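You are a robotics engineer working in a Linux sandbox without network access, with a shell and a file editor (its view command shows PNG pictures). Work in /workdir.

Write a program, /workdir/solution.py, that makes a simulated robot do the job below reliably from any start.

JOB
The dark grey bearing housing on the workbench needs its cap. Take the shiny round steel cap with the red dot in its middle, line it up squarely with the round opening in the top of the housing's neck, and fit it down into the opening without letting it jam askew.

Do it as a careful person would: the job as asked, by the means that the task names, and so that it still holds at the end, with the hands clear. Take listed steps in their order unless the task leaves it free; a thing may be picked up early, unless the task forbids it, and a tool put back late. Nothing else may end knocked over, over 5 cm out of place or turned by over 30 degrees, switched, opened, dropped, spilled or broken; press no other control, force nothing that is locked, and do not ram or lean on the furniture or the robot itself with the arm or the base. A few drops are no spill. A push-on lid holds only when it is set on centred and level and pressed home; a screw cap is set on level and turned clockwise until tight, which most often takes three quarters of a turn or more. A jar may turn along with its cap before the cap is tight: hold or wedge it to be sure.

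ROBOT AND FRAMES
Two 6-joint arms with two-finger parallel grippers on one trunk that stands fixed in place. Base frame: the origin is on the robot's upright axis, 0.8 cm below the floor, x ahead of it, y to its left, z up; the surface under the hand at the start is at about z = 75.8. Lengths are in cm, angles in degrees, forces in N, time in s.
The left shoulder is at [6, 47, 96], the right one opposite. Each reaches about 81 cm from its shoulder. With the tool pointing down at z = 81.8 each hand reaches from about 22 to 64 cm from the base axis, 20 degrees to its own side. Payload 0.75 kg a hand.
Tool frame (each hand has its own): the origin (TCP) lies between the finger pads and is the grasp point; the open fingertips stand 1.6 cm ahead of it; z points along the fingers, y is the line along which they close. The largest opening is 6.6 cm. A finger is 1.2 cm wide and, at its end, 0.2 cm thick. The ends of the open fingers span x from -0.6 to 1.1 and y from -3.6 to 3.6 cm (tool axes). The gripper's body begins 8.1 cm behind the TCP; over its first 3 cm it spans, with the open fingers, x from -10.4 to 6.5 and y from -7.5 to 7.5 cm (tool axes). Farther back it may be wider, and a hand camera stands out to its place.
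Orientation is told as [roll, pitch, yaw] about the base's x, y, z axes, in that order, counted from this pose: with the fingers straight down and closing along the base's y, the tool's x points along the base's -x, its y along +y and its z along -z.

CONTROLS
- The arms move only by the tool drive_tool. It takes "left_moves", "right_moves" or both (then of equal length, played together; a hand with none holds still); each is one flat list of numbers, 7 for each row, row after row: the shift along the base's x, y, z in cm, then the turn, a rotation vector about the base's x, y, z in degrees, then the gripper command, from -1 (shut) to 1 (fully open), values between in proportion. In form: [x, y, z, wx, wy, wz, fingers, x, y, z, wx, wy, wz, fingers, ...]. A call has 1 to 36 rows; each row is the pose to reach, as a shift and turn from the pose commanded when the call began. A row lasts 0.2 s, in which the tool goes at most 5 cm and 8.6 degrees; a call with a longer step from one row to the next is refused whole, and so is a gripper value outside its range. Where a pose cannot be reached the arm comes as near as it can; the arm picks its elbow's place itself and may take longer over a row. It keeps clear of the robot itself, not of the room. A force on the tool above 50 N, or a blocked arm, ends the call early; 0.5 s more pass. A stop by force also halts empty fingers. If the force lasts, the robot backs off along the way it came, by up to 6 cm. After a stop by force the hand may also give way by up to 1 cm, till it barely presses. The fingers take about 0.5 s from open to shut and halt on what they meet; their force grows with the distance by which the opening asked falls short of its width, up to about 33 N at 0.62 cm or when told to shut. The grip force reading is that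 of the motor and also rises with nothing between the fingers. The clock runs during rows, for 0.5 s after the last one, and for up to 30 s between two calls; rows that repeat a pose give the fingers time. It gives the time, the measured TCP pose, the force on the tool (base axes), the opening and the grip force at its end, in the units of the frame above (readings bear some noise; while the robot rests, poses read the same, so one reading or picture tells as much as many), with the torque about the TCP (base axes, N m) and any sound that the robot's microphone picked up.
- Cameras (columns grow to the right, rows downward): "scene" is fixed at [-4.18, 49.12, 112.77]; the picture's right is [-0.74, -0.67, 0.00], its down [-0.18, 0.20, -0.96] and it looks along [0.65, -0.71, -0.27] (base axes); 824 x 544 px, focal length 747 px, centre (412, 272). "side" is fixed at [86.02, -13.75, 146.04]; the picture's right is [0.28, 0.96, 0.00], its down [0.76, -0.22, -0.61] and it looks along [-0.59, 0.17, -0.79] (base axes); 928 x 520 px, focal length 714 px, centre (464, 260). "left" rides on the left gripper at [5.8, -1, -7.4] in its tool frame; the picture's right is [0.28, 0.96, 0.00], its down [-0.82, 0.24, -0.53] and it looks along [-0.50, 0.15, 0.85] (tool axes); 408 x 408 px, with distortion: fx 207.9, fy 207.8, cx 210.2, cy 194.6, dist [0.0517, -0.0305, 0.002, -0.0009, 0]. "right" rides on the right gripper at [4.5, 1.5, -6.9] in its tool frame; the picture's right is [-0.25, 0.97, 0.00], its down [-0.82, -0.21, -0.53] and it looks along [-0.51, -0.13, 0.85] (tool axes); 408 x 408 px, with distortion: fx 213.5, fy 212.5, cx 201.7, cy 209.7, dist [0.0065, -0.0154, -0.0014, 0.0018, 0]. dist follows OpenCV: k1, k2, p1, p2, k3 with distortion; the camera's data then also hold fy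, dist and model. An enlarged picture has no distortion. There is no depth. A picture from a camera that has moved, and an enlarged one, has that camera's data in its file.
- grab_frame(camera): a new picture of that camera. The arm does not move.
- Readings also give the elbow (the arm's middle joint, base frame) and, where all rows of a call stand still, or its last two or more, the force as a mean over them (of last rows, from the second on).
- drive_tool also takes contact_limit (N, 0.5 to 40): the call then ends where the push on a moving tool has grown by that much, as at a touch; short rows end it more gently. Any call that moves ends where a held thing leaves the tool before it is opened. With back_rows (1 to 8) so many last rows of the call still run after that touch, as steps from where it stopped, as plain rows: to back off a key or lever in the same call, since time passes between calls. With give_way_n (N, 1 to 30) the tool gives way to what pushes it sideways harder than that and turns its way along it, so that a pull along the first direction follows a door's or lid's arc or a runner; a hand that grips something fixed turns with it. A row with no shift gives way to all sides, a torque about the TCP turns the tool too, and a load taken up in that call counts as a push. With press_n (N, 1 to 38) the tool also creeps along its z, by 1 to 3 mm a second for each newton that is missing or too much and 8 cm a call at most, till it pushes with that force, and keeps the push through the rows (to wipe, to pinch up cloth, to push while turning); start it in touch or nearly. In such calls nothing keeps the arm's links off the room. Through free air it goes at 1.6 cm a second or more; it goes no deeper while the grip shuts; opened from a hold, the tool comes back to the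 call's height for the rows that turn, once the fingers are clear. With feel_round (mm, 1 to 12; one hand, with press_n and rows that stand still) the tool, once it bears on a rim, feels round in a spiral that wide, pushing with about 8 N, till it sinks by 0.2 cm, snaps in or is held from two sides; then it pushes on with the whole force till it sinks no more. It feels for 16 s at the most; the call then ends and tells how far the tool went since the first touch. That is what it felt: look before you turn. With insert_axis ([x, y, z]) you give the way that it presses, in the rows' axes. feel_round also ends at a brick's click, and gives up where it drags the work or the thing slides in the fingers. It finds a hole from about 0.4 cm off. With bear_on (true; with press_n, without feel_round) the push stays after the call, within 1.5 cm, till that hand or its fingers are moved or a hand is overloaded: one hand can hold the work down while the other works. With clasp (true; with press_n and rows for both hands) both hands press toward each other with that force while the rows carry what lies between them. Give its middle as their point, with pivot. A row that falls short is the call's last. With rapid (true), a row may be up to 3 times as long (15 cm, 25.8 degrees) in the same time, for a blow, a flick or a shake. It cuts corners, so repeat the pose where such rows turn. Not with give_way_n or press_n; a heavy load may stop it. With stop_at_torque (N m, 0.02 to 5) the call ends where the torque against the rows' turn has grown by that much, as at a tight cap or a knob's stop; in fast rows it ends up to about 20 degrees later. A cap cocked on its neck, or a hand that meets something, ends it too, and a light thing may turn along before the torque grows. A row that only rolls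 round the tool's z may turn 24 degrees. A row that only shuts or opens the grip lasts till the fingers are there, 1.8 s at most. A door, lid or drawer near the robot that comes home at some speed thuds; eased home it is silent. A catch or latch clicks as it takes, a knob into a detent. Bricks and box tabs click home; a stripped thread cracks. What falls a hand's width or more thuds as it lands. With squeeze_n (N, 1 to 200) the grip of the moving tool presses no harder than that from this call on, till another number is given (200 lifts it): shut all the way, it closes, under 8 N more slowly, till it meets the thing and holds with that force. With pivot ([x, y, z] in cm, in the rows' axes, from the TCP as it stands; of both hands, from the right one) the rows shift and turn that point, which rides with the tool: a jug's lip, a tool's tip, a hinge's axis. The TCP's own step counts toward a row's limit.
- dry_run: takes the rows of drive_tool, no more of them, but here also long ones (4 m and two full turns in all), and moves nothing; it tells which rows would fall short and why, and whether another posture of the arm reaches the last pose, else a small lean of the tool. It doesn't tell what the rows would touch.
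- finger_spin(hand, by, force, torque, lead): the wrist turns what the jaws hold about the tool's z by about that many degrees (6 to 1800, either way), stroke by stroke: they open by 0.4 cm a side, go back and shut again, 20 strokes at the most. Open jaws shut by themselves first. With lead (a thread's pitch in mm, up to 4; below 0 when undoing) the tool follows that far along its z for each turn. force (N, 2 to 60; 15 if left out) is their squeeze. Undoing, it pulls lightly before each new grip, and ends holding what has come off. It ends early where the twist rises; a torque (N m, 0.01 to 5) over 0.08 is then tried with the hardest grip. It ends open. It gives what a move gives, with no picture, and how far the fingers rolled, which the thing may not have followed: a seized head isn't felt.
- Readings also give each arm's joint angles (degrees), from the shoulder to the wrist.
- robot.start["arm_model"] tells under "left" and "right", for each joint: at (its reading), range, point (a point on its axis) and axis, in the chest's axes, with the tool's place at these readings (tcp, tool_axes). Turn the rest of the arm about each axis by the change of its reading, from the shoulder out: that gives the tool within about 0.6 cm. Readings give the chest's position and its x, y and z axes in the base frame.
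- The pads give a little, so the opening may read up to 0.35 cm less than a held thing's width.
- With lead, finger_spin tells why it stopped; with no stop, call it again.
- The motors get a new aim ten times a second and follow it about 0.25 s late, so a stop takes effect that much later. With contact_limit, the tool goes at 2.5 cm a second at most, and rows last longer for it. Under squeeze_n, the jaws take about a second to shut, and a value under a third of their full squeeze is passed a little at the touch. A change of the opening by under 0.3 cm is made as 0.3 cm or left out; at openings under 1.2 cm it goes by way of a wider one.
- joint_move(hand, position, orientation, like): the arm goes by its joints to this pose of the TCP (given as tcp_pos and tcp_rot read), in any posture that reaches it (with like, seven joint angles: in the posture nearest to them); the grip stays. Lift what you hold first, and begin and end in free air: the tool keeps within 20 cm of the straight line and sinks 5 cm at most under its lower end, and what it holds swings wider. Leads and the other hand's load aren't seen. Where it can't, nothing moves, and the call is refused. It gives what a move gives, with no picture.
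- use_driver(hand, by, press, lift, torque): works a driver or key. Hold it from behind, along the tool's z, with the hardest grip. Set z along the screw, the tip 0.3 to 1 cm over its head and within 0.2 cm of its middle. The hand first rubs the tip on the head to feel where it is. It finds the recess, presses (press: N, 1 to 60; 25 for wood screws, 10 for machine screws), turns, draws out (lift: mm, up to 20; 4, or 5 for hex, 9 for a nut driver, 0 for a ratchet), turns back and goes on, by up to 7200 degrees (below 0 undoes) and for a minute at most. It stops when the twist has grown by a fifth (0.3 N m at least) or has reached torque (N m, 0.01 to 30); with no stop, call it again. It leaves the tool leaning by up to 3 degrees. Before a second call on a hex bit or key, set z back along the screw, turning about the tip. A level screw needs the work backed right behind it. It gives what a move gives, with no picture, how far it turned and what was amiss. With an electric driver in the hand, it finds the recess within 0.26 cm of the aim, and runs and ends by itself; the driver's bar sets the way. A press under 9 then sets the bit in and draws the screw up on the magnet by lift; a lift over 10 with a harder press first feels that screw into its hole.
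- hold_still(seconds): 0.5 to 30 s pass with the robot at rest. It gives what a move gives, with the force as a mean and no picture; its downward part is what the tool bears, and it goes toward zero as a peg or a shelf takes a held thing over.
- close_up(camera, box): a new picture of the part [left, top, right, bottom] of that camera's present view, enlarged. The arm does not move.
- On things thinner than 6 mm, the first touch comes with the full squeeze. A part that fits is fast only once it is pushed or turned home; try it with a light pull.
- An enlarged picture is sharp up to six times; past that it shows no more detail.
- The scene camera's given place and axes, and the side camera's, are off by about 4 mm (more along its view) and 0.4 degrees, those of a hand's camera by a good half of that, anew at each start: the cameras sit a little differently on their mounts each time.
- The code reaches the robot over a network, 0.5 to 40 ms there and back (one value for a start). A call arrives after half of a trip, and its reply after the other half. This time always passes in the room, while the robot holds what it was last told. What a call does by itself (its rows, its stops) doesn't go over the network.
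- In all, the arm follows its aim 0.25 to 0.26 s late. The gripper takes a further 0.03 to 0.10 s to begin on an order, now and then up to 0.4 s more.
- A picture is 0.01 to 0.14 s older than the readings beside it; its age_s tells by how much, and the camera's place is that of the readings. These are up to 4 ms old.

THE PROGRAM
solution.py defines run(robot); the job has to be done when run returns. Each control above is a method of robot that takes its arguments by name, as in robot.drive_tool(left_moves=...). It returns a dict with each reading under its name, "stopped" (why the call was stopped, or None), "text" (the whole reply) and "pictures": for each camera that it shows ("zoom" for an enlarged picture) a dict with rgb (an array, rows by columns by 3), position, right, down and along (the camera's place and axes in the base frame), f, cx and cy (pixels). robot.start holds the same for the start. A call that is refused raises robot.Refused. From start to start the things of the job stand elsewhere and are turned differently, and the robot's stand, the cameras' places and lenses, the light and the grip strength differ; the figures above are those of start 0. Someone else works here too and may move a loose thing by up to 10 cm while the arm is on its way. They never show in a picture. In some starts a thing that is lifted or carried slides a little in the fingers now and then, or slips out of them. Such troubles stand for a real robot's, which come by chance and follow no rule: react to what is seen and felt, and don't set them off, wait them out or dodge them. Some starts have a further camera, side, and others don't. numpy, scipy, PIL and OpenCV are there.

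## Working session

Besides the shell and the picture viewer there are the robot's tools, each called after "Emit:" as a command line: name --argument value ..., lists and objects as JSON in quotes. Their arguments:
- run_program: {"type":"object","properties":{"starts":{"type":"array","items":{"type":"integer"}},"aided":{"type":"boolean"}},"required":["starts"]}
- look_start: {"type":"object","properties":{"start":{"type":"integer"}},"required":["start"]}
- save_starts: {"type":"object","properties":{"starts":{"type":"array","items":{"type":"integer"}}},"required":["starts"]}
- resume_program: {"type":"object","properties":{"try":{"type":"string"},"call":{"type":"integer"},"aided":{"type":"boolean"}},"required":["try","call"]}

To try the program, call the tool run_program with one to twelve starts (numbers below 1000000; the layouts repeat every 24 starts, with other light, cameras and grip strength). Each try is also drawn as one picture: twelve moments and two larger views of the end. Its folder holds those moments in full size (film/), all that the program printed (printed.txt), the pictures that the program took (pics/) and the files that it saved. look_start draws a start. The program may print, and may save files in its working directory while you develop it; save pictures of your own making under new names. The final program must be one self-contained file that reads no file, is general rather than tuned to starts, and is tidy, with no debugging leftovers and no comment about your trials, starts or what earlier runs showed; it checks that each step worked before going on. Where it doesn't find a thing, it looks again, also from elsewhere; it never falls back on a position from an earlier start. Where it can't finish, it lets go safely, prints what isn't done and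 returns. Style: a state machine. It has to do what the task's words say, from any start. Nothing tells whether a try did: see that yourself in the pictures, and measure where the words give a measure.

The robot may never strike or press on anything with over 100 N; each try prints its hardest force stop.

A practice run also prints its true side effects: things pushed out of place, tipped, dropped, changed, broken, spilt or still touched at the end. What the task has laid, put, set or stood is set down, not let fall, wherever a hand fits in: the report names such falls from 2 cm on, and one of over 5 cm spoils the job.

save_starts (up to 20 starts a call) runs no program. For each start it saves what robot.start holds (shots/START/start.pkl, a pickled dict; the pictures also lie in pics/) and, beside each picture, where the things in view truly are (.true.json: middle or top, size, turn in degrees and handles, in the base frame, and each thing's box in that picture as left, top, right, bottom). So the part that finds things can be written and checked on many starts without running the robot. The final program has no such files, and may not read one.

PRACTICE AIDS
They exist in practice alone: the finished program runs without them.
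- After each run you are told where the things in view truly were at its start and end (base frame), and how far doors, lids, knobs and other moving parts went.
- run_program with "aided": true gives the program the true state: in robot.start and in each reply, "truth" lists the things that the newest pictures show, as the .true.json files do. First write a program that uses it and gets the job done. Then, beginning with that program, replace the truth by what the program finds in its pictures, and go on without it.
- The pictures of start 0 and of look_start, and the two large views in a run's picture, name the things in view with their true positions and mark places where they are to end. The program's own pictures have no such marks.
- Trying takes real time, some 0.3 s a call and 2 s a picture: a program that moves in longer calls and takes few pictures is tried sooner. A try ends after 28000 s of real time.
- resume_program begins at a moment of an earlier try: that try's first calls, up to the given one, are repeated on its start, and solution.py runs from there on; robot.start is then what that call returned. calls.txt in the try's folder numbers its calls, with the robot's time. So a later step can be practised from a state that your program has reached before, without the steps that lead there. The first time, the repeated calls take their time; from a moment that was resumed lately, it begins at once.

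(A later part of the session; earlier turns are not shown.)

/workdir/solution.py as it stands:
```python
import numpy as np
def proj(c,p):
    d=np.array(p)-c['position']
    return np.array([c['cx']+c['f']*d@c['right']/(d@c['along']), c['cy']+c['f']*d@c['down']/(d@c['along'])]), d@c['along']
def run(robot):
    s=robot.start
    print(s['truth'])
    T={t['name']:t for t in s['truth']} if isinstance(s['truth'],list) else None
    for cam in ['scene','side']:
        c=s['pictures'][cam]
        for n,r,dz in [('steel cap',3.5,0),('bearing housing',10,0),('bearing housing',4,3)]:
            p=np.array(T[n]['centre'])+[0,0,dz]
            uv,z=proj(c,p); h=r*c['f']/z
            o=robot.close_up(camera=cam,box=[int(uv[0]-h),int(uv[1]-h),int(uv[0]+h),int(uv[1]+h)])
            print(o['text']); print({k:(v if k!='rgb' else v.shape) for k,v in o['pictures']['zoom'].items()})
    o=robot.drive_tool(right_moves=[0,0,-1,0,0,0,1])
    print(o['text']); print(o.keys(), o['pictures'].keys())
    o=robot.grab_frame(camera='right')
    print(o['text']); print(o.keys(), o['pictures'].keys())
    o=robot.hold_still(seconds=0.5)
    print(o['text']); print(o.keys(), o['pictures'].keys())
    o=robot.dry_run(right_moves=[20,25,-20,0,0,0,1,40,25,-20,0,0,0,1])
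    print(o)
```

```bash
cd /workdir; python3 - <<'EOF'
s=open('solution.py').read()
s=s.replace("box=[int(uv[0]-h),int(uv[1]-h),int(uv[0]+h),int(uv[1]+h)]","box=[max(0,int(uv[0]-h)),max(0,int(uv[1]-h)),min(c['rgb'].shape[1],int(uv[0]+h)),min(c['rgb'].shape[0],int(uv[1]+h))]").replace("    print(s['truth'])\n","")
open('solution.py','w').write(s)
EOF
```

```text
(no output)
```

Emit:
run_program --starts '[13]' --aided true

```text
start 13: the program ran to its end; ended at 2 s after 10 calls; force stops 0; side effects: none; picture: runs/004_start13/film.png
truly, at the start (base frame, cm): steel cap middle [44.5, -7.2, 75.3], turned 90.0 degrees; bearing housing bore top [44.7, 10.8, 76.2], turned 86.0 degrees; bearing housing middle [44.7, 10.8, 78.3], turned 86.0 degrees; combination pliers middle [56.5, 7.1, 75.4], turned 73.0 degrees; combination pliers handle middle [58.3, 6.7, 75.4], turned to 0.0 degrees (shut 0.0, open 32.0); bent washer middle [58.3, 26.1, 74.9], turned 125.0 degrees; bent washer's raised half middle [59.1, 25.0, 74.9], turned to 0.0 degrees (shut 0.0, open 30.0); tied copper hank middle [66.7, -4.7, 76.1], turned 94.0 degrees
truly, at the end (base frame, cm): steel cap middle [44.5, -7.2, 75.3], turned 90.0 degrees; bearing housing bore top [44.7, 10.8, 76.2], turned 86.0 degrees; bearing housing middle [44.7, 10.8, 78.3], turned 86.0 degrees; combination pliers middle [56.5, 7.1, 75.4], turned 73.0 degrees; combination pliers handle middle [58.3, 6.7, 75.4], turned to 0.0 degrees (shut 0.0, open 32.0); bent washer middle [58.3, 26.1, 74.9], turned 125.0 degrees; bent washer's raised half middle [59.1, 25.0, 74.9], turned to 0.0 degrees (shut 0.0, open 30.0); tied copper hank middle [66.7, -4.7, 76.1], turned 94.0 degrees
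truly, parts that move: combination pliers handle turns from 0 (shut) to 32 (open) degrees: 0 at the start, 0 to 0 on the way, 0 at the end; bent washer's raised half turns from 0 (shut) to 30 (open) degrees: 0 at the start, 0 to 0 on the way, 0 at the end
_grip_width: 6.6
left_gripper_force: 0.1
left_joint angles: [50.8, 11.1, 0.0, 80.8, 0.0, 88.7, 50.7]
left_elbow: [13.41, 38.02, 124.3]
right_tcp_pos: [33.79, -10.79, 103.97]
right_tcp_rot: [-0.8, 0.6, 0.0]
right_ft_force: [6.5, 8.5, 7.5]
right_mean force: [6.67, 8.68, 7.25]
right_wrist_torque: [-0.41, 0.19, -0.02]
right_grip_width: 6.6
right_gripper_force: 0.0
right_joint angles: [52.5, 20.4, 0.0, 66.0, 0.0, 94.6, 52.4]
right_elbow: [15.8, -34.3, 122.0]
chest position: [0.0, 0.03, 96.02]
chest axes: [[1.0, 0.0, 0.0], [0.0, 1.0, 0.0], [0.0, 0.0, 1.0]]
dict_keys(['stopped', 'text', 'time', 'left_tcp_pos', 'left_tcp_rot', 'left_ft_force', 'left_mean force', 'left_wrist_torque', 'left_grip_width', 'left_gripper_force', 'left_joint angles', 'left_elbow', 'right_tcp_pos', 'right_tcp_rot', 'right_ft_force', 'right_mean force', 'right_wrist_torque', 'right_grip_width', 'right_gripper_force', 'right_joint angles', 'right_elbow', 'chest position', 'chest axes', 'truth', 'pictures']) dict_keys([])
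{'stopped': None, 'text': 'right hand would fall short: row 1, 2 (row 1: the arm is stretched; short by 24.4 cm and 0.0 degrees; no clear posture reaches the last pose from here)', 'right hand would fall short': 'row 1, 2 (row 1: the arm is stretched; short by 24.4 cm and 0.0 degrees; no clear posture reaches the last pose from here)', 'truth': [{'name': 'steel cap', 'centre': [44.5, -7.2, 75.3], 'size': [4.0, 4.0, 1.2], 'yaw': 90.0, 'tilt': 0, 'foot_top_z': [74.7, 75.9]}, {'name': 'bearing housing bore', 'top': [44.7, 10.8, 76.2], 'size': [4.2, 4.2], 'yaw': 86.0}, {'name': 'bearing housing', 'centre': [44.7, 10.8, 78.3], 'size': [15.0, 16.7, 7.2], 'yaw': 86.0, 'tilt': 0, 'foot_top_z': [74.7, 81.9]}, {'name': 'combination pliers', 'centre': [56.5, 7.1, 75.4], 'size': [17.8, 4.2, 1.4], 'yaw': 73.0, 'tilt': 0, 'foot_top_z': [74.7, 76.1]}, {'name': 'combination pliers handle', 'centre': [58.3, 6.7, 75.4], 'moves': 'turns', 'axis': [0.0, 0.0, 1.0], 'pivot': [58.6, 11.4, 75.3], 'now': 0.0, 'shut_open': [0.0, 32.0]}, {'name': 'bent washer', 'centre': [58.3, 26.1, 74.9], 'size': [1.4, 3.0, 0.4], 'yaw': 125.0, 'tilt': 0, 'foot_top_z': [74.7, 75.1]}, {'name': "bent washer's raised half", 'centre': [59.1, 25.0, 74.9], 'moves': 'turns', 'axis': [-0.82, -0.57, 0.0], 'pivot': [58.7, 25.5, 75.1], 'now': 0.0, 'shut_open': [0.0, 30.0]}, {'name': 'tied copper hank', 'centre': [66.7, -4.7, 76.1], 'size': [13.5, 8.8, 2.3], 'yaw': 94.0, 'tilt': 0, 'foot_top_z': [75.0, 77.3]}], 'pictures': {}}
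```

```bash
cd /workdir/runs/004_start13; ls . pics; cat calls.txt; cut -c1-300 printed.txt | head -45; python3 -c "
import cv2,glob,numpy as np
fs=sorted(glob.glob('pics/*zoom*.png'))
ims=[cv2.resize(cv2.imread(f),(824,520)) for f in fs]
cv2.imwrite('/workdir/my/a.jpg',np.vstack([np.hstack([ims[i],ims[i+3]]) for i in range(3)]))
"
```

```text
.:
calls.txt
film
film.png
pics
printed.txt
solution.py

pics:
000_left.json
000_left.png
000_right.json
000_right.png
000_scene.json
000_scene.png
000_side.json
000_side.png
001_zoom.json
001_zoom.png
002_zoom.json
002_zoom.png
003_zoom.json
003_zoom.png
004_zoom.json
004_zoom.png
005_zoom.json
005_zoom.png
006_zoom.json
006_zoom.png
008_right.json
008_right.png
1 0.1 s close_up
2 0.1 s close_up
3 0.1 s close_up
4 0.1 s close_up
5 0.1 s close_up
6 0.2 s close_up
7 0.9 s drive_tool
8 0.9 s grab_frame
9 1.9 s hold_still
10 1.9 s dry_run
6.33 times; it has an f, cx and cy of its own
{'position': array([100.9 ,  -7.41, 102.19]), 'right': array([0.1393, 0.9902, 0.    ]), 'down': array([ 0.1646, -0.0232, -0.9861]), 'along': array([-0.9765,  0.1374, -0.1662]), 'f': 4639.1, 'cx': 1012.9, 'cy': -1069.0, 'age_s': 0.037, 'rgb': (544, 824, 3)}
2.41 times; it has an f, cx and cy of its own
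{'position': array([100.9 ,  -7.41, 102.19]), 'right': array([0.1393, 0.9902, 0.    ]), 'down': array([ 0.1646, -0.0232, -0.9861]), 'along': array([-0.9765,  0.1374, -0.1662]), 'f': 1765.3, 'cx': 119.5, 'cy': -110.7, 'age_s': 0.033, 'rgb': (544, 824, 3)}
5.67 times; it has an f, cx and cy of its own
{'position': array([100.9 ,  -7.41, 102.19]), 'right': array([0.1393, 0.9902, 0.    ]), 'down': array([ 0.1646, -0.0232, -0.9861]), 'along': array([-0.9765,  0.1374, -0.1662]), 'f': 4155.9, 'cx': -282.2, 'cy': -470.3, 'age_s': 0.043, 'rgb': (544, 824, 3)}
10.83 times; it has an f, cx and cy of its own
{'position': array([ 77.52, -68.09, 154.61]), 'right': array([0.8387, 0.5446, 0.    ]), 'down': array([ 0.3437, -0.5293, -0.7757]), 'along': array([-0.4224,  0.6506, -0.6311]), 'f': 7738.7, 'cx': 63.2, 'cy': -1072.5, 'age_s': 0.033, 'rgb': (520, 928, 3)}
4.13 times; it has an f, cx and cy of its own
{'position': array([ 77.52, -68.09, 154.61]), 'right': array([0.8387, 0.5446, 0.    ]), 'down': array([ 0.3437, -0.5293, -0.7757]), 'along': array([-0.4224,  0.6506, -0.6311]), 'f': 2948.1, 'cx': 63.7, 'cy': 103.2, 'age_s': 0.029, 'rgb': (520, 928, 3)}
10.00 times; it has an f, cx and cy of its own
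{'position': array([ 77.52, -68.09, 154.61]), 'right': array([0.8387, 0.5446, 0.    ]), 'down': array([ 0.3437, -0.5293, -0.7757]), 'along': array([-0.4224,  0.6506, -0.6311]), 'f': 7143.4, 'cx': -521.0, 'cy': 20.0, 'age_s': 0.016, 'rgb': (520, 928, 3)}
time: 0.9
left_tcp_pos: [32.15, 14.9, 103.31]
left_tcp_rot: [0.5, 0.4, 0.0]
left_ft_force: [6.8, -6.9, 5.1]
left_wrist_torque: [0.36, 0.25, -0.01]
left_grip_width: 6.6
left_gripper_force: 0.1
left_joint angles: [50.8, 11.1, 0.0, 80.8, 0.0, 88.7, 50.7]
left_elbow: [13.41, 38.02, 124.3]
right_tcp_pos: [33.79, -10.79, 104.0]
right_tcp_rot: [-0.8, 0.6, 0.0]
right_ft_force: [6.2, 8.9, 7.5]
right_wrist_torque: [-0.38, 0.22, 0.01]
right_grip_width: 6.6
right_gripper_force: 0.0
right_joint angles: [52.5, 20.4, 0.0, 66.0, 0.0, 94.7, 52.4]
right_elbow: [15.8, -34.3, 122.0]
right joints allow a turn about the tool's z of: [120.0, -220.0]
chest position: [0.0, 0.03, 96.02]
chest axes: [[1.0, 0.0, 0.0], [0.0, 1.0, 0.0], [0.0, 0.0, 1.0]]
dict_keys(['stopped', 'text', 'time', 'left_tcp_pos', 'left_tcp_rot', 'left_ft_force', 'left_wrist_torque', 'left_grip_width', 'left_gripper_force', 'left_joint angles', 'left_elbow', 'right_tcp_pos', 'right_tcp_rot', 'right_ft_force', 'right_wrist_torque', 'right_grip_width', 'right_gripper_force',
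taken
dict_keys(['stopped', 'text', 'taken', 'truth', 'pictures']) dict_keys(['right'])
time: 1.9
left_tcp_pos: [32.15, 14.9, 103.31]
left_tcp_rot: [0.5, 0.4, 0.0]
left_ft_force: [5.4, -6.6, 5.4]
left_mean force: [5.51, -6.93, 5.29]
left_wrist_torque: [0.33, 0.25, -0.02]
left_grip_width: 6.6
left_gripper_force: 0.1
left_joint angles: [50.8, 11.1, 0.0, 80.8, 0.0, 88.7, 50.7]
left_elbow: [13.41, 38.02, 124.3]
```

View /workdir/my/a.jpg

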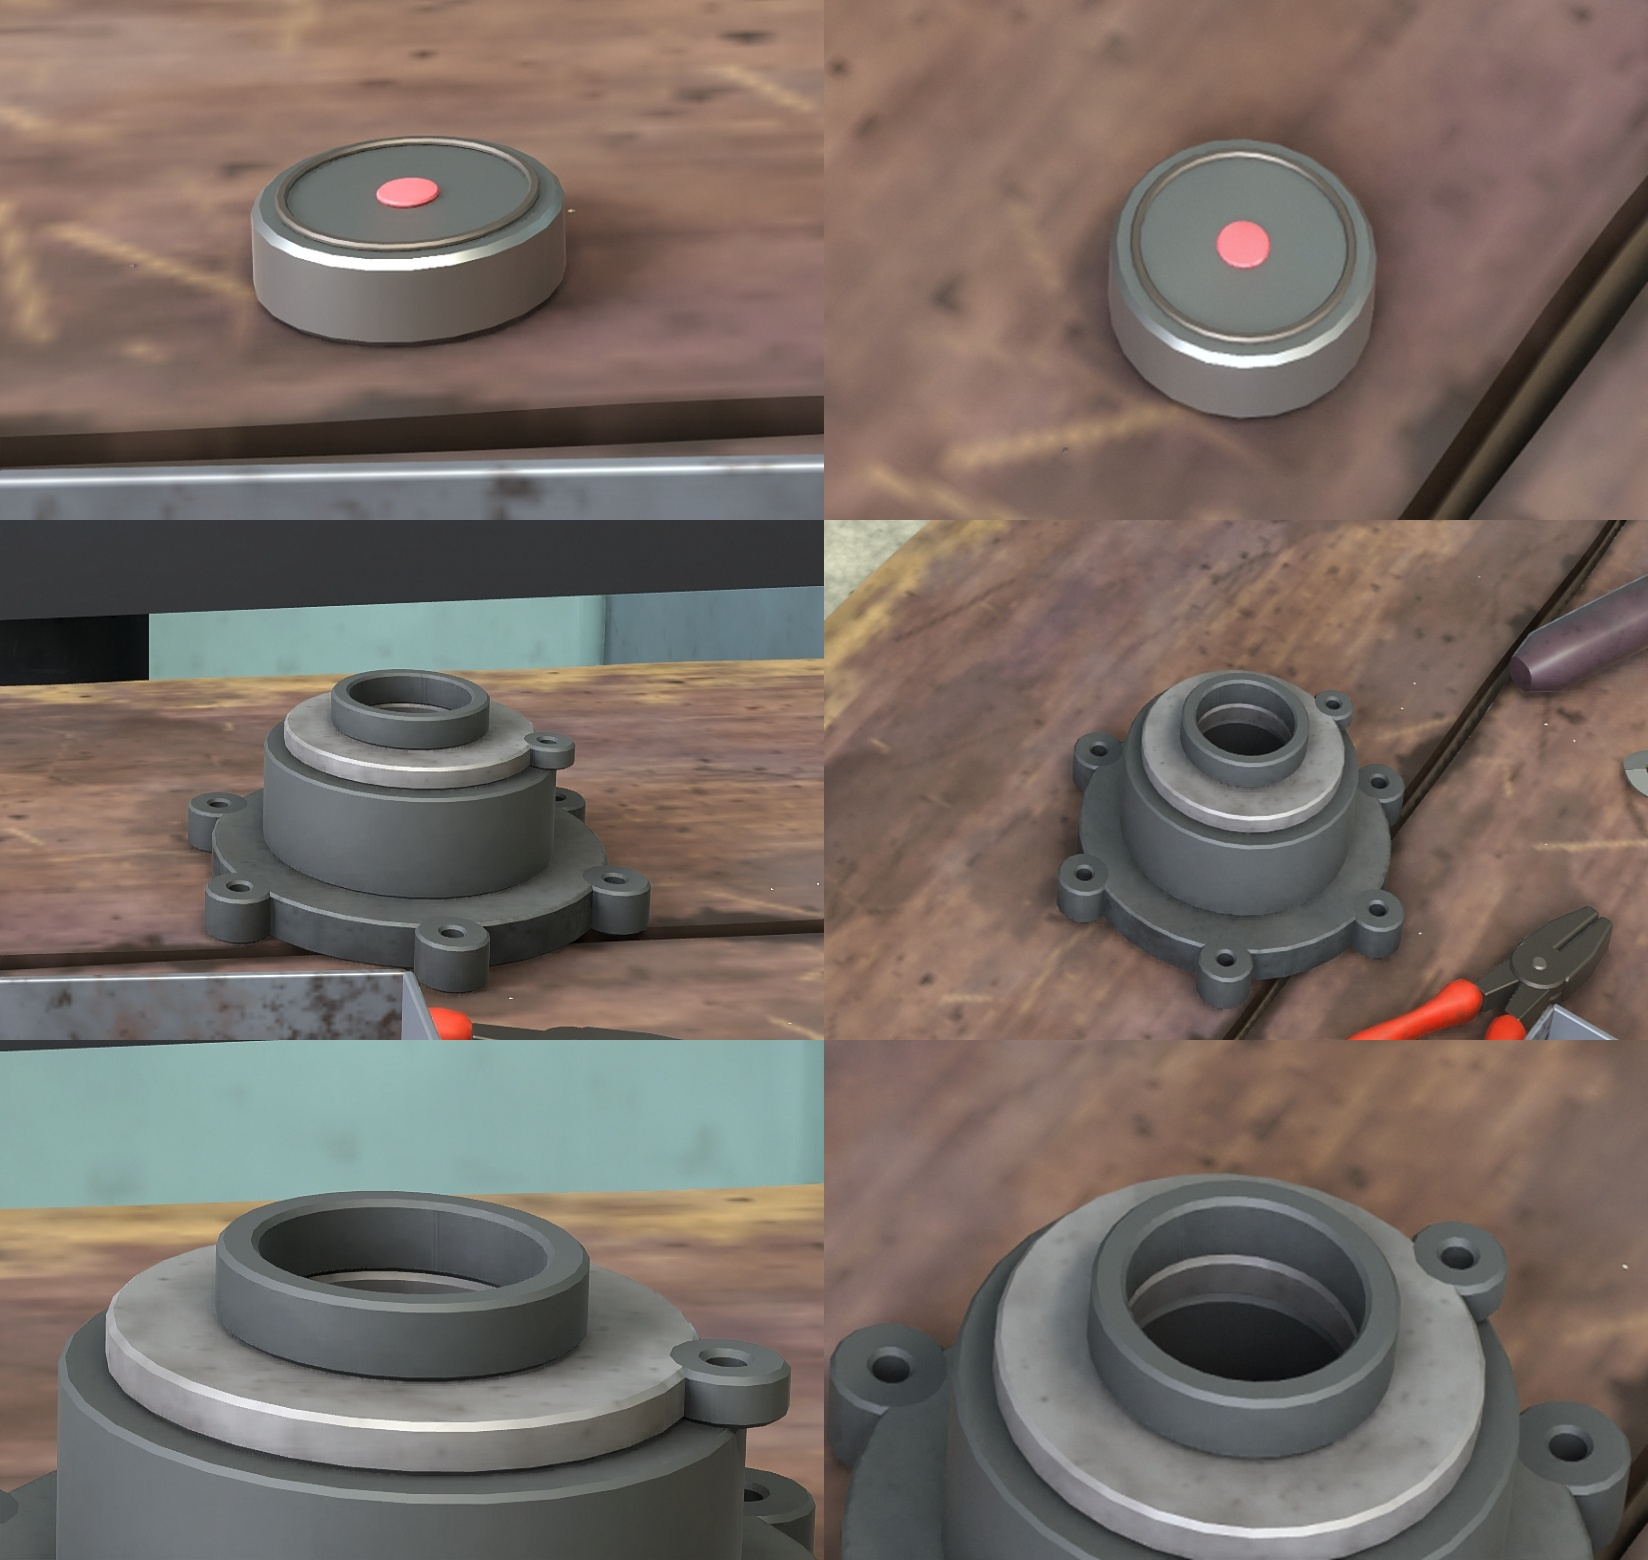

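```bash
cd /workdir; cat > my/lib.py <<'EOF'
import json,cv2,numpy as np,glob,pickle
def load(p):
    c=json.load(open(p.replace('.png','.json')))
    for k in ['position','right','down','along','dist']:
        if k in c: c[k]=np.array(c[k],float)
    c['rgb']=cv2.imread(p)[:,:,::-1].copy()
    return c
def proj(c,P):
    P=np.atleast_2d(P)-c['position']
    z=P@c['along']; x=P@c['right']/z; y=P@c['down']/z
    if 'dist' in c:
        k1,k2,p1,p2,k3=c['dist']; r2=x*x+y*y; g=1+k1*r2+k2*r2**2+k3*r2**3
        x,y=x*g+2*p1*x*y+p2*(r2+2*x*x), y*g+p1*(r2+2*y*y)+2*p2*x*y
    return np.c_[c['cx']+c['f']*x,c['cy']+c.get('fy',c['f'])*y]
def circ(c,r,n=200):
    a=np.linspace(0,2*np.pi,n); return np.array(c)+r*np.c_[np.cos(a),np.sin(a),0*a]
def ray(c,u,v):
    d=c['along']+c['right']*(u-c['cx'])/c['f']+c['down']*(v-c['cy'])/c.get('fy',c['f'])
    return d
def montage(fs,out,cols=3,size=None):
    ims=[cv2.imread(f) if isinstance(f,str) else f for f in fs]
    if size is None: size=(ims[0].shape[1],ims[0].shape[0])
    ims=[cv2.resize(m,size,interpolation=cv2.INTER_AREA) for m in ims]
    for f,m in zip(fs,ims):
        if isinstance(f,str): cv2.putText(m,f.split('/')[-1][:-4],(3,14),0,0.5,(0,255,255),1)
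    while len(ims)%cols: ims.append(np.zeros_like(ims[0]))
    cv2.imwrite(out,np.vstack([np.hstack(ims[i:i+cols]) for i in range(0,len(ims),cols)]))
EOF
cat > my/geo.py <<'EOF'
from lib import *
# vertical section through the axis facing the camera, and horizontal rectification at the neck's top
out=[]
for f in ['003','006']:
    c=load(f'/workdir/runs/004_start13/pics/{f}_zoom.png')
    g=np.arange(-400,400)*0.01
    a=c['along'].copy(); a[2]=0; a/=np.linalg.norm(a); r=np.array([a[1],-a[0],0])
    X,Y=np.meshgrid(g,g)
    P=np.array([44.7,10.8,81.9])+X.reshape(-1,1)*r-Y.reshape(-1,1)*a
    uv=proj(c,P).reshape(800,800,2).astype(np.float32)
    m=cv2.remap(c['rgb'],uv[...,0],uv[...,1],cv2.INTER_LINEAR)
    m=np.clip(m.astype(float)*1.6,0,255).astype(np.uint8)
    m[::100,::4]=(255,255,0); m[::4,::100]=(255,255,0)
    out.append(m[:,:,::-1])
cv2.imwrite('/workdir/my/a.jpg',np.hstack(out))
EOF
cd my; python3 geo.py
```

```text
(no output)
```

View /workdir/my/a.jpg

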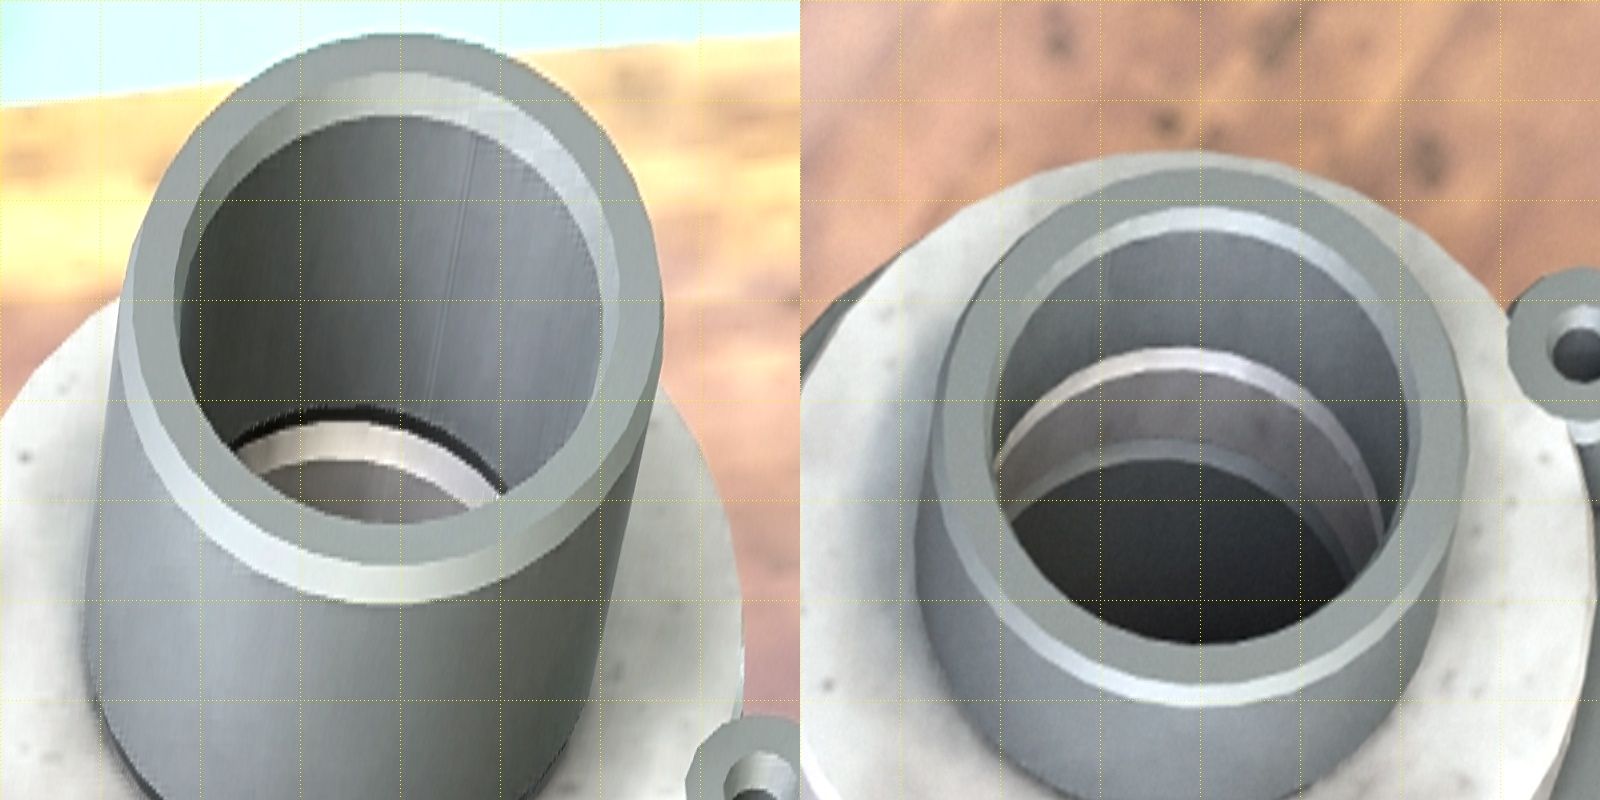

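```bash
cd /workdir/my; cat > t1.py <<'EOF'
from lib import *
from scipy.spatial.transform import Rotation as R
np.set_printoptions(precision=2,suppress=True,linewidth=200)
D=np.diag([-1,1,-1.])
for s in range(32):
    d=pickle.load(open(f'../shots/{s}/start.pkl','rb'))
    o=[]
    for h in ['left','right']:
        Rt=R.from_euler('xyz',d[h+'_tcp_rot'],degrees=True).as_matrix()@D
        c=d['pictures'][h]
        o+=[Rt.T@(c['position']-d[h+'_tcp_pos']),Rt.T@c['along'],c['f'],c['rgb'].shape[:2]]
    try:
        T={t['name']:t for t in json.load(open(f'../shots/{s}/pics/000_scene.true.json'))['things']}
        cap=np.array(T['steel cap']['centre'][:2]); ho=np.array(T['bearing housing']['centre'][:2])
        n=np.linalg.norm
        o+=['L',round(n(cap-[6,47])),round(n(ho-[6,47])),'R',round(n(cap-[6,-47])),round(n(ho-[6,-47]))]
    except Exception as e: pass
    print(s,*o,d['arm_model']['left']['point'][1])
montage([f'../shots/{s}/pics/000_{h}.png' for s in range(1,11) for h in ['left','right']],'a.jpg',cols=5,size=(320,320))
EOF
python3 t1.py
```

```text
0 [ 5.75 -0.88 -7.31] [-0.5   0.15  0.85] 207.9 (408, 408) [ 4.51  1.56 -6.8 ] [-0.51 -0.13  0.85] 213.5 (408, 408) L 75 58 R 63 73 [6.0, 47.0, 0.0]
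1 [ 5.17 -1.27 -6.77] [-0.61  0.14  0.78] 191.0 (408, 408) [ 5.3   1.27 -6.95] [-0.63 -0.18  0.76] 202.1 (408, 408) L 71 54 R 50 64 [6.0, 47.0, 0.0]
2 [ 5.4  -1.72 -7.38] [-0.58  0.17  0.8 ] 187.5 (408, 408) [ 4.73  1.73 -6.88] [-0.58 -0.14  0.81] 197.5 (408, 408) L 70 56 R 57 70 [6.0, 47.0, 0.0]
3 [ 4.66 -1.19 -6.87] [-0.54  0.12  0.83] 207.3 (408, 408) [ 5.    0.93 -6.94] [-0.6  -0.11  0.79] 182.8 (408, 408) L 67 52 R 58 74 [6.0, 47.0, 0.0]
4 [ 5.04 -0.84 -6.82] [-0.54  0.15  0.83] 207.3 (408, 408) [ 5.17  1.98 -7.08] [-0.64 -0.17  0.75] 166.5 (408, 408) L 60 46 R 57 72 [6.0, 47.0, 0.0]
5 [ 5.41 -1.06 -7.39] [-0.6   0.14  0.78] 189.2 (408, 408) [ 5.51  0.85 -7.16] [-0.54 -0.22  0.81] 190.2 (408, 408) L 64 45 R 50 65 [6.0, 47.0, 0.0]
6 [ 4.68 -1.67 -6.88] [-0.63  0.13  0.77] 186.3 (408, 408) [ 5.05  1.66 -7.12] [-0.62 -0.12  0.77] 223.6 (408, 408) L 76 57 R 60 70 [6.0, 47.0, 0.0]
7 [ 4.65 -0.75 -6.93] [-0.56  0.08  0.83] 205.6 (408, 408) [ 4.92  1.01 -7.01] [-0.51 -0.13  0.85] 199.8 (408, 408) [6.0, 47.0, 0.0]
8 [ 5.27 -1.64 -7.33] [-0.54  0.2   0.82] 193.8 (408, 408) [ 4.88  1.79 -7.38] [-0.62 -0.21  0.76] 176.8 (408, 408) L 71 54 R 52 66 [6.0, 47.0, 0.0]
9 [ 5.27 -1.73 -7.39] [-0.54  0.14  0.83] 217.6 (408, 408) [ 4.93  1.28 -7.12] [-0.56 -0.1   0.82] 189.9 (408, 408) L 75 58 R 50 63 [6.0, 47.0, 0.0]
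10 [ 5.62 -1.28 -7.32] [-0.52  0.15  0.84] 192.8 (408, 408) [ 4.75  0.71 -7.22] [-0.59 -0.2   0.79] 170.6 (408, 408) L 58 43 R 63 78 [6.0, 47.0, 0.0]
11 [ 4.7  -1.26 -6.86] [-0.52  0.17  0.84] 172.2 (408, 408) [ 5.45  0.94 -6.95] [-0.58 -0.15  0.8 ] 185.2 (408, 408) L 70 53 R 54 66 [6.0, 47.0, 0.0]
12 [ 5.41 -0.89 -7.07] [-0.55  0.08  0.83] 171.0 (408, 408) [ 4.98  1.   -7.21] [-0.66 -0.1   0.75] 196.3 (408, 408) L 70 54 R 59 73 [6.0, 47.0, 0.0]
13 [ 5.42 -1.08 -7.22] [-0.61  0.19  0.77] 204.7 (408, 408) [ 5.51  1.36 -7.45] [-0.63 -0.21  0.75] 211.3 (408, 408) L 66 53 R 55 70 [6.0, 47.0, 0.0]
14 [ 4.89 -1.27 -7.36] [-0.65  0.13  0.75] 212.1 (408, 408) [ 5.55  1.41 -7.28] [-0.56 -0.19  0.81] 206.9 (408, 408) L 76 61 R 49 64 [6.0, 47.0, 0.0]
15 [ 5.34 -1.21 -7.21] [-0.57  0.16  0.8 ] 187.9 (408, 408) [ 4.45  1.39 -6.87] [-0.65 -0.13  0.75] 194.8 (408, 408) L 72 54 R 53 69 [6.0, 47.0, 0.0]
16 [ 4.87 -0.71 -6.91] [-0.61  0.12  0.78] 176.0 (408, 408) [ 5.46  0.96 -7.25] [-0.63 -0.17  0.75] 174.4 (408, 408) L 69 50 R 43 59 [6.0, 47.0, 0.0]
17 [ 4.59 -0.82 -7.15] [-0.6   0.21  0.77] 163.8 (408, 408) [ 4.89  1.72 -7.  ] [-0.55 -0.13  0.83] 207.7 (408, 408) L 73 58 R 54 70 [6.0, 47.0, 0.0]
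18 [ 5.28 -1.05 -7.31] [-0.6   0.16  0.78] 171.2 (408, 408) [ 5.14  0.91 -7.03] [-0.6  -0.16  0.78] 203.0 (408, 408) L 62 49 R 59 75 [6.0, 47.0, 0.0]
19 [ 4.55 -1.31 -6.78] [-0.54  0.11  0.84] 175.6 (408, 408) [ 5.12  1.92 -7.15] [-0.59 -0.09  0.8 ] 164.9 (408, 408) L 68 54 R 64 78 [6.0, 47.0, 0.0]
20 [ 5.2  -0.84 -6.92] [-0.51  0.2   0.83] 172.7 (408, 408) [ 5.3   1.87 -7.07] [-0.64 -0.1   0.76] 165.4 (408, 408) L 65 47 R 47 62 [6.0, 47.0, 0.0]
21 [ 5.49 -0.74 -7.15] [-0.58  0.16  0.8 ] 192.2 (408, 408) [ 5.05  1.17 -7.1 ] [-0.59 -0.21  0.78] 183.7 (408, 408) L 79 61 R 50 64 [6.0, 47.0, 0.0]
22 [ 4.78 -0.94 -6.95] [-0.57  0.17  0.81] 188.2 (408, 408) [ 5.43  0.85 -6.96] [-0.53 -0.11  0.84] 203.9 (408, 408) L 76 57 R 53 64 [6.0, 47.0, 0.0]
23 [ 4.99 -0.79 -7.38] [-0.56  0.1   0.82] 180.0 (408, 408) [ 4.66  1.71 -6.99] [-0.65 -0.11  0.75] 201.8 (408, 408) L 77 61 R 55 67 [6.0, 47.0, 0.0]
24 [ 5.03 -1.47 -6.9 ] [-0.63  0.12  0.77] 228.7 (408, 408) [ 5.66  1.06 -7.25] [-0.59 -0.09  0.8 ] 203.3 (408, 408) L 75 58 R 63 73 [6.0, 47.0, 0.0]
25 [ 5.24 -1.72 -7.36] [-0.58  0.13  0.81] 173.7 (408, 408) [ 4.63  0.89 -6.83] [-0.51 -0.18  0.84] 200.5 (408, 408) L 71 54 R 50 64 [6.0, 47.0, 0.0]
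26 [ 4.81 -1.78 -7.29] [-0.56  0.21  0.8 ] 171.9 (408, 408) [ 4.93  1.21 -6.82] [-0.6  -0.21  0.77] 216.6 (408, 408) L 70 56 R 57 70 [6.0, 47.0, 0.0]
27 [ 5.3  -1.77 -7.12] [-0.63  0.12  0.77] 205.5 (408, 408) [ 5.56  0.92 -7.39] [-0.52 -0.11  0.85] 205.3 (408, 408) L 67 52 R 58 74 [6.0, 47.0, 0.0]
28 [ 5.44 -0.84 -7.22] [-0.61  0.2   0.77] 172.2 (408, 408) [ 5.38  0.92 -6.91] [-0.62 -0.23  0.75] 210.4 (408, 408) L 60 46 R 57 72 [6.0, 47.0, 0.0]
29 [ 5.06 -0.96 -7.12] [-0.52  0.21  0.83] 207.2 (408, 408) [ 5.1   1.66 -7.44] [-0.56 -0.2   0.81] 217.1 (408, 408) L 64 45 R 50 65 [6.0, 47.0, 0.0]
30 [ 5.07 -0.73 -6.92] [-0.61  0.1   0.79] 181.1 (408, 408) [ 5.09  1.89 -7.12] [-0.53 -0.1   0.84] 200.5 (408, 408) L 76 57 R 60 70 [6.0, 47.0, 0.0]
31 [ 5.73 -0.94 -7.38] [-0.54  0.11  0.84] 212.6 (408, 408) [ 4.59  0.78 -7.06] [-0.53 -0.2   0.82] 210.1 (408, 408) [6.0, 47.0, 0.0]
```

View /workdir/my/a.jpg

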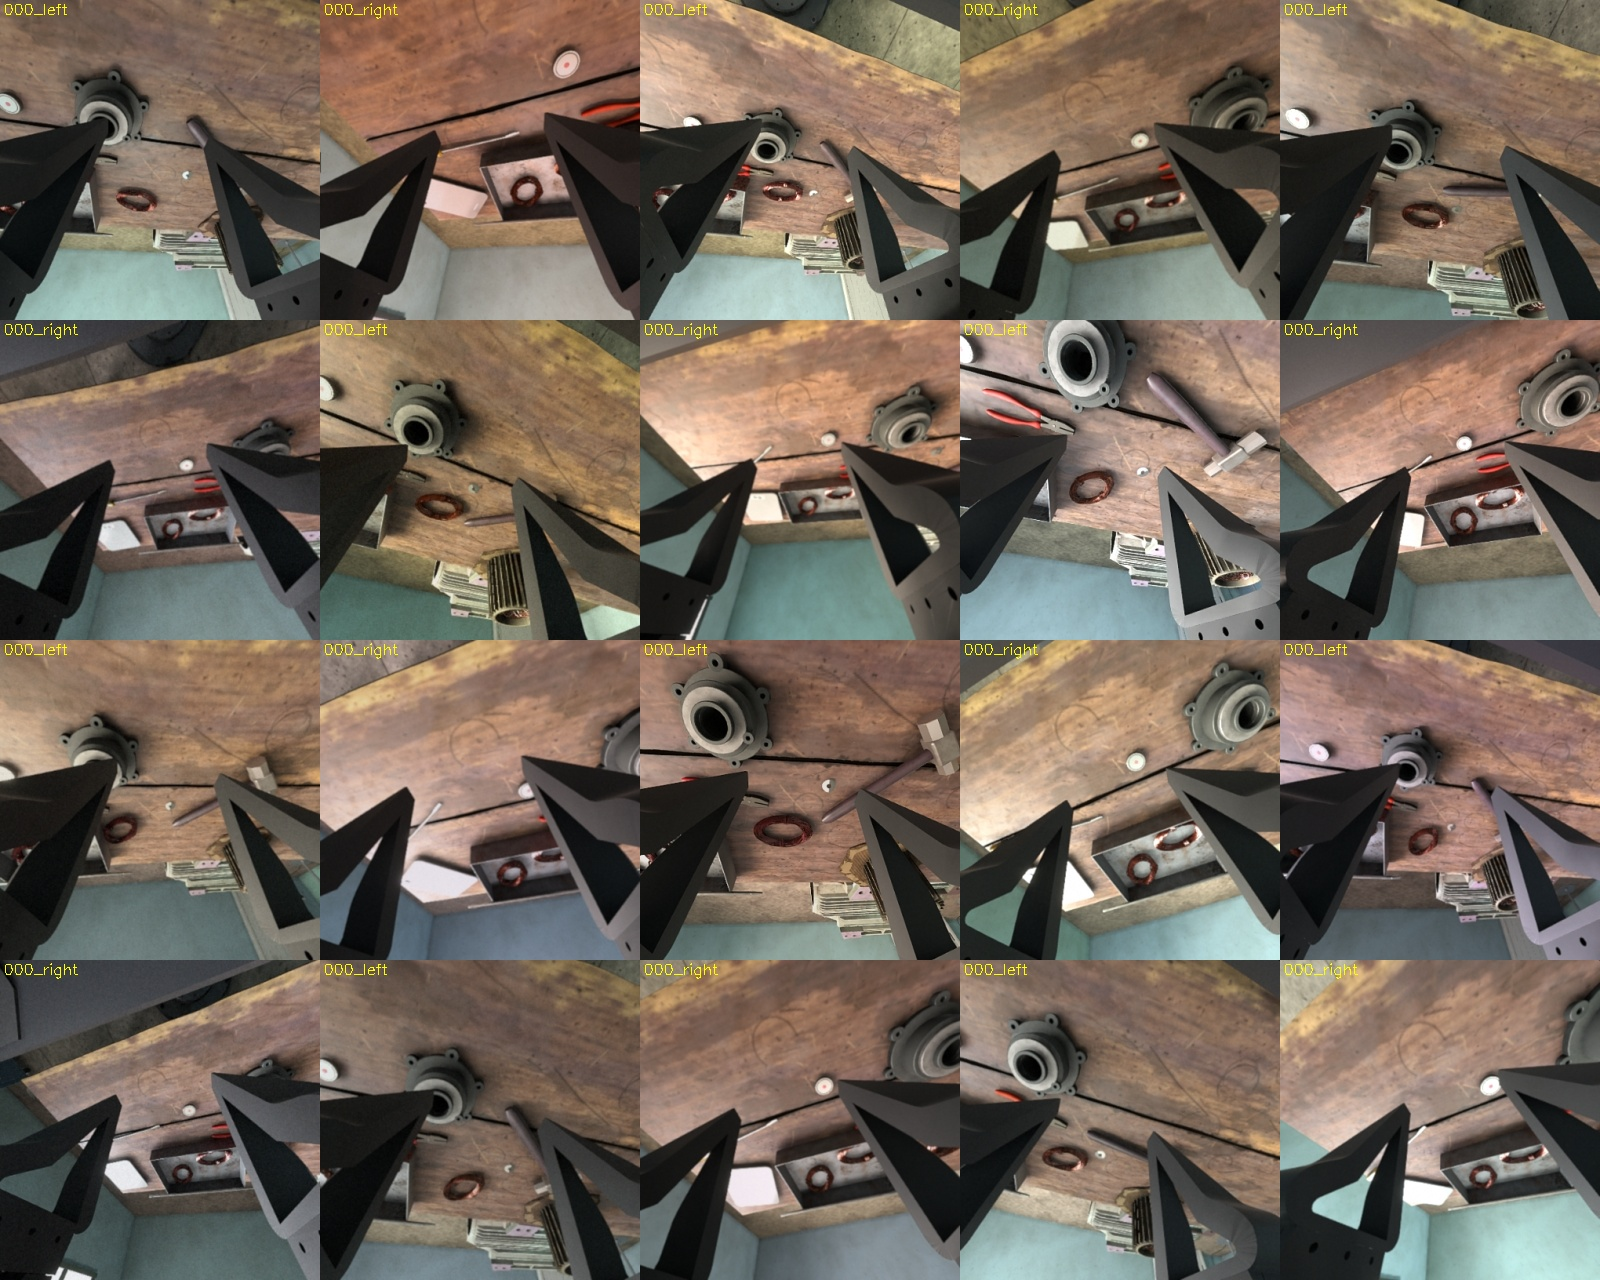

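```bash
cd /workdir; cat > my/base.py <<'EOF'
import numpy as np, pickle
from scipy.spatial.transform import Rotation as Rot
np.set_printoptions(precision=2,suppress=True,linewidth=200)
DOWN=np.diag([-1.,1,-1])
def proj(c,P):
    P=np.atleast_2d(P)-c['position']
    z=P@c['along']; x=P@c['right']/z; y=P@c['down']/z
    if 'dist' in c:
        k1,k2,p1,p2,k3=c['dist']; r2=x*x+y*y; g=1+k1*r2+k2*r2**2+k3*r2**3
        x,y=x*g+2*p1*x*y+p2*(r2+2*x*x), y*g+p1*(r2+2*y*y)+2*p2*x*y
    return np.c_[c['cx']+c['f']*x,c['cy']+c.get('fy',c['f'])*y]
class Arm:
    def __init__(s,robot,h):
        s.r=robot; s.h=h; s.o=robot.start; s.grip=1; s.sh=np.array([6,47 if h=='left' else -47,96.]); s.T={}
        s.upd(s.o)
    def upd(s,o):
        for t in o.get('truth',[]): s.T[t['name']]=t
    @property
    def pos(s): return np.array(s.o[s.h+'_tcp_pos'])
    @property
    def R(s): return Rot.from_euler('xyz',s.o[s.h+'_tcp_rot'],degrees=True).as_matrix()@DOWN
    def rows(s,rows,**kw):
        s.o=s.r.drive_tool(**{s.h+'_moves':[float(x) for r in rows for x in r]},**kw); s.upd(s.o)
        return s.o
    def shift(s,d,w=(0,0,0),step=2.5,hold=0,n=None,**kw):
        d=np.array(d,float); w=np.array(w,float)
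        n=n or int(max(1,np.ceil(np.linalg.norm(d)/step),np.ceil(np.linalg.norm(w)/6)))
        return s.rows([[*(d*min(k,n)/n),*(w*min(k,n)/n),s.grip] for k in range(1,n+1+hold)],**kw)
    def go(s,p,R,**kw):
        return s.shift(np.array(p)-s.pos,Rot.from_matrix(R@s.R.T).as_rotvec(degrees=True),**kw)
    def frame(s,p,lean=0):
        d=np.array(p)-s.sh
        return Rot.from_euler('yz',[-np.radians(lean),np.arctan2(d[1],d[0])]).as_matrix()@DOWN
    def say(s,tag):
        o=s.o;h=s.h; c=s.T.get('steel cap',{})
        print(tag,o['time'],s.pos,o[h+'_tcp_rot'],'F',o[h+'_ft_force'],'w',o[h+'_grip_width'],o[h+'_gripper_force'],'cap',c.get('centre'),c.get('tilt'),o['stopped'] or '')
    def look(s,p,r,cam=None,full=True):
        cam=cam or s.h
        if cam in('left','right'):
            o=s.r.grab_frame(camera=cam); s.upd(o); c=o['pictures'][cam]
        else: c=s.r.start['pictures'][cam]
        uv=proj(c,p)[0]; h=r*c['f']/((p-c['position'])@c['along'])
        H,W=c['rgb'].shape[:2]
        o=s.r.close_up(camera=cam,box=[max(0,int(uv[0]-h)),max(0,int(uv[1]-h)),min(W,int(uv[0]+h)),min(H,int(uv[1]+h))]); s.upd(o)
EOF
cat my/base.py > solution.py; cat >> solution.py <<'EOF'
def run(robot):
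    L=Arm(robot,'left'); Rr=Arm(robot,'right')
    cap=np.array(L.T['steel cap']['centre'])+[0,0,.6]; ho=np.array(L.T['bearing housing']['centre'])+[0,0,3.6]
    Z=np.array([0,0,1.])
    Rr.go([30,-30,102],DOWN)
    R=L.frame(ho,10); tip=1.6*R[:,2]
    for h in [10,4]:
        L.go(ho+h*Z-tip,R); L.say('ho'); L.go(ho+h*Z-tip,R); L.say('ho'); L.look(ho,6)
    R=L.frame(cap,10); tip=1.6*R[:,2]
    for h in [12,5,1.5]:
        L.go(cap+h*Z-tip,R); L.say('cap'); L.go(cap+h*Z-tip,R); L.say('cap'); L.look(cap,4)
    for k in range(12):
        L.shift([0,0,-.3]); L.say('down')
    L.look(cap,4)
    z0=L.pos[2]
    for k in range(14):
        L.shift([0,0,.2]); L.say('up')
        if L.pos[2]>z0+.6: break
    L.look(cap,4)
    L.grip=-1; L.shift([0,0,0],hold=4,squeeze_n=30); L.say('shut'); L.look(cap,3)
    L.shift([0,0,10]); L.look(cap+10*Z,3); L.say('lift')
    R=L.frame(ho,10)
    off=np.array(L.T['steel cap']['centre'])-L.pos
    L.go(ho+2.5*Z-off,R); L.look(ho+Z,6); L.say('over')
    for k in range(5):
        L.shift(ho+1.1*Z-L.T['steel cap']['centre']); L.look(ho+Z,5); L.say('servo')
    L.look(ho,5,'scene'); L.look(ho,5,'side')
EOF
```

```text
(no output)
```

Emit:
run_program --starts '[10]' --aided true

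```text
start 10: the program ran to its end; ended at 43 s after 77 calls; force stops 0; side effects: cap silver is still touched; picture: runs/005_start10/film.png
truly, at the start (base frame, cm): steel cap middle [44.4, 3.1, 76.0], turned 94.0 degrees; bearing housing bore top [41.2, 22.1, 77.0], turned 90.0 degrees; bearing housing middle [41.2, 22.1, 79.0], turned 90.0 degrees; combination pliers middle [54.0, 20.6, 76.1], turned 87.0 degrees; combination pliers handle middle [55.8, 20.6, 76.1], turned to 0.0 degrees (shut 0.0, open 32.0); bent washer middle [60.7, 41.0, 75.6], turned 146.0 degrees; steel hammer middle [55.0, 47.5, 76.9], turned 87.0 degrees; bent washer's raised half middle [61.8, 40.2, 75.6], turned to 0.0 degrees (shut 0.0, open 30.0); tied copper hank middle [67.1, 9.4, 76.8], turned 105.0 degrees; tied copper hank middle [67.0, 31.6, 76.4], turned 114.0 degrees; copper scrap tray middle [72.6, 3.2, 78.4], turned 95.0 degrees; long screwdriver middle [57.0, -28.1, 76.4], turned 116.0 degrees
truly, at the end (base frame, cm): steel cap middle [41.1, 22.2, 83.6], turned 108.0 degrees; bearing housing middle [41.2, 22.1, 79.0], turned 90.0 degrees; combination pliers middle [54.0, 20.6, 76.1], turned 87.0 degrees; combination pliers handle middle [55.8, 20.6, 76.1], turned to 0.0 degrees (shut 0.0, open 32.0); bent washer middle [60.7, 41.0, 75.6], turned 146.0 degrees; bent washer's raised half middle [61.8, 40.2, 75.6], turned to 0.0 degrees (shut 0.0, open 30.0); tied copper hank middle [67.0, 31.6, 76.4], turned 114.0 degrees; tied copper hank middle [67.1, 9.4, 76.8], turned 105.0 degrees; steel hammer middle [55.0, 47.5, 76.9], turned 87.0 degrees; copper scrap tray middle [72.6, 3.2, 78.4], turned 95.0 degrees; long screwdriver middle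 [57.0, -28.1, 76.4], turned 116.0 degrees
truly, parts that move: combination pliers handle turns from 0 (shut) to 32 (open) degrees: 0 at the start, 0 to 0 on the way, 0 at the end; bent washer's raised half turns from 0 (shut) to 30 (open) degrees: 0 at the start, 0 to 0 on the way, 0 at the end
.06] [-0.2, -9.5, -48.3] F [-4.9, 4.8, 12.8] w 6.59 0.1 cap [44.4, 3.1, 76.0] 0 
down 22.8 [44.15  3.41 77.06] [-0.2, -9.5, -48.2] F [-7.6, 7.8, 16.5] w 6.59 0.0 cap [44.4, 3.1, 76.0] 0 
up 23.6 [44.16  3.41 77.03] [-0.2, -9.5, -48.1] F [0.0, 1.3, 14.9] w 6.59 0.1 cap [44.4, 3.1, 76.0] 0 
up 24.4 [44.16  3.41 77.03] [-0.2, -9.5, -48.1] F [-0.1, 0.2, 13.6] w 6.59 0.0 cap [44.4, 3.1, 76.0] 0 
up 25.1 [44.16  3.41 77.03] [-0.2, -9.5, -48.1] F [-1.0, 0.7, 12.0] w 6.59 0.1 cap [44.4, 3.1, 76.0] 0 
up 25.8 [44.16  3.41 77.03] [-0.2, -9.5, -48.1] F [0.2, 0.0, 10.5] w 6.59 0.1 cap [44.4, 3.1, 76.0] 0 
up 26.6 [44.16  3.41 77.02] [-0.2, -9.5, -48.1] F [0.3, -0.8, 8.9] w 6.59 0.0 cap [44.4, 3.1, 76.0] 0 
up 27.3 [44.15  3.41 77.02] [-0.2, -9.5, -48.1] F [1.2, -1.3, 6.5] w 6.59 0.1 cap [44.4, 3.1, 76.0] 0 
up 28.0 [44.13  3.43 77.02] [-0.2, -9.4, -48.5] F [-5.7, 6.6, 5.4] w 6.59 0.0 cap [44.4, 3.1, 76.0] 0 
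up 28.7 [44.12  3.44 77.02] [-0.1, -9.4, -48.7] F [-3.9, 2.8, 3.1] w 6.59 0.1 cap [44.4, 3.1, 76.0] 0 
up 29.5 [44.11  3.45 77.02] [-0.1, -9.3, -48.9] F [-1.0, 1.7, 1.5] w 6.59 0.2 cap [44.4, 3.1, 76.0] 0 
up 30.2 [44.09  3.44 77.03] [-0.1, -9.3, -49.1] F [0.2, -1.4, -0.7] w 6.59 0.0 cap [44.4, 3.1, 76.0] 0 
up 30.9 [44.05  3.49 77.03] [0.0, -9.1, -49.3] F [3.5, -3.4, -3.4] w 6.59 0.0 cap [44.4, 3.1, 76.0] 0 
up 31.6 [43.93  3.62 77.03] [-0.1, -8.6, -49.2] F [-2.5, 2.0, -3.1] w 6.59 0.1 cap [44.4, 3.1, 76.0] 0 
up 32.4 [43.85  3.73 77.04] [-0.1, -8.2, -49.0] F [-3.9, 4.6, -4.1] w 6.59 0.0 cap [44.4, 3.1, 76.0] 0 
up 33.1 [43.81  3.78 77.04] [-0.1, -7.9, -49.0] F [-2.3, 2.7, -4.6] w 6.59 0.0 cap [44.4, 3.1, 76.0] 0 
shut 34.9 [43.81  3.78 77.04] [-0.1, -7.9, -48.7] F [11.3, -13.1, -0.6] w 3.78 24.1 cap [44.0, 2.6, 76.0] 0 
lift 36.3 [43.81  3.75 86.07] [-0.2, -7.1, -48.7] F [-1.8, 1.2, -9.8] w 3.78 24.2 cap [43.9, 2.6, 85.1] 1 
over 38.5 [41.25 22.68 87.92] [0.1, -11.0, -35.2] F [13.2, -9.2, -2.2] w 3.78 24.2 cap [41.8, 21.8, 87.0] 3 
servo 39.4 [40.88 23.   85.96] [0.1, -13.0, -35.2] F [3.1, -1.5, 6.0] w 3.78 23.7 cap [41.4, 22.0, 85.0] 5 
servo 40.2 [40.77 23.06 84.72] [0.1, -13.0, -35.2] F [3.7, -1.9, 6.5] w 3.78 23.7 cap [41.3, 22.1, 83.8] 5 
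servo 41.0 [40.7  23.12 84.53] [0.1, -13.0, -35.2] F [3.1, -1.1, 6.1] w 3.78 24.3 cap [41.3, 22.2, 83.6] 5 
servo 41.8 [40.62 23.08 84.51] [0.2, -12.9, -35.1] F [2.1, -0.8, 2.9] w 3.78 23.5 cap [41.2, 22.1, 83.6] 5 
servo 42.5 [40.58 23.11 84.47] [0.2, -12.8, -35.1] F [5.5, -2.2, 2.0] w 3.78 24.2 cap [41.1, 22.2, 83.6] 5
```

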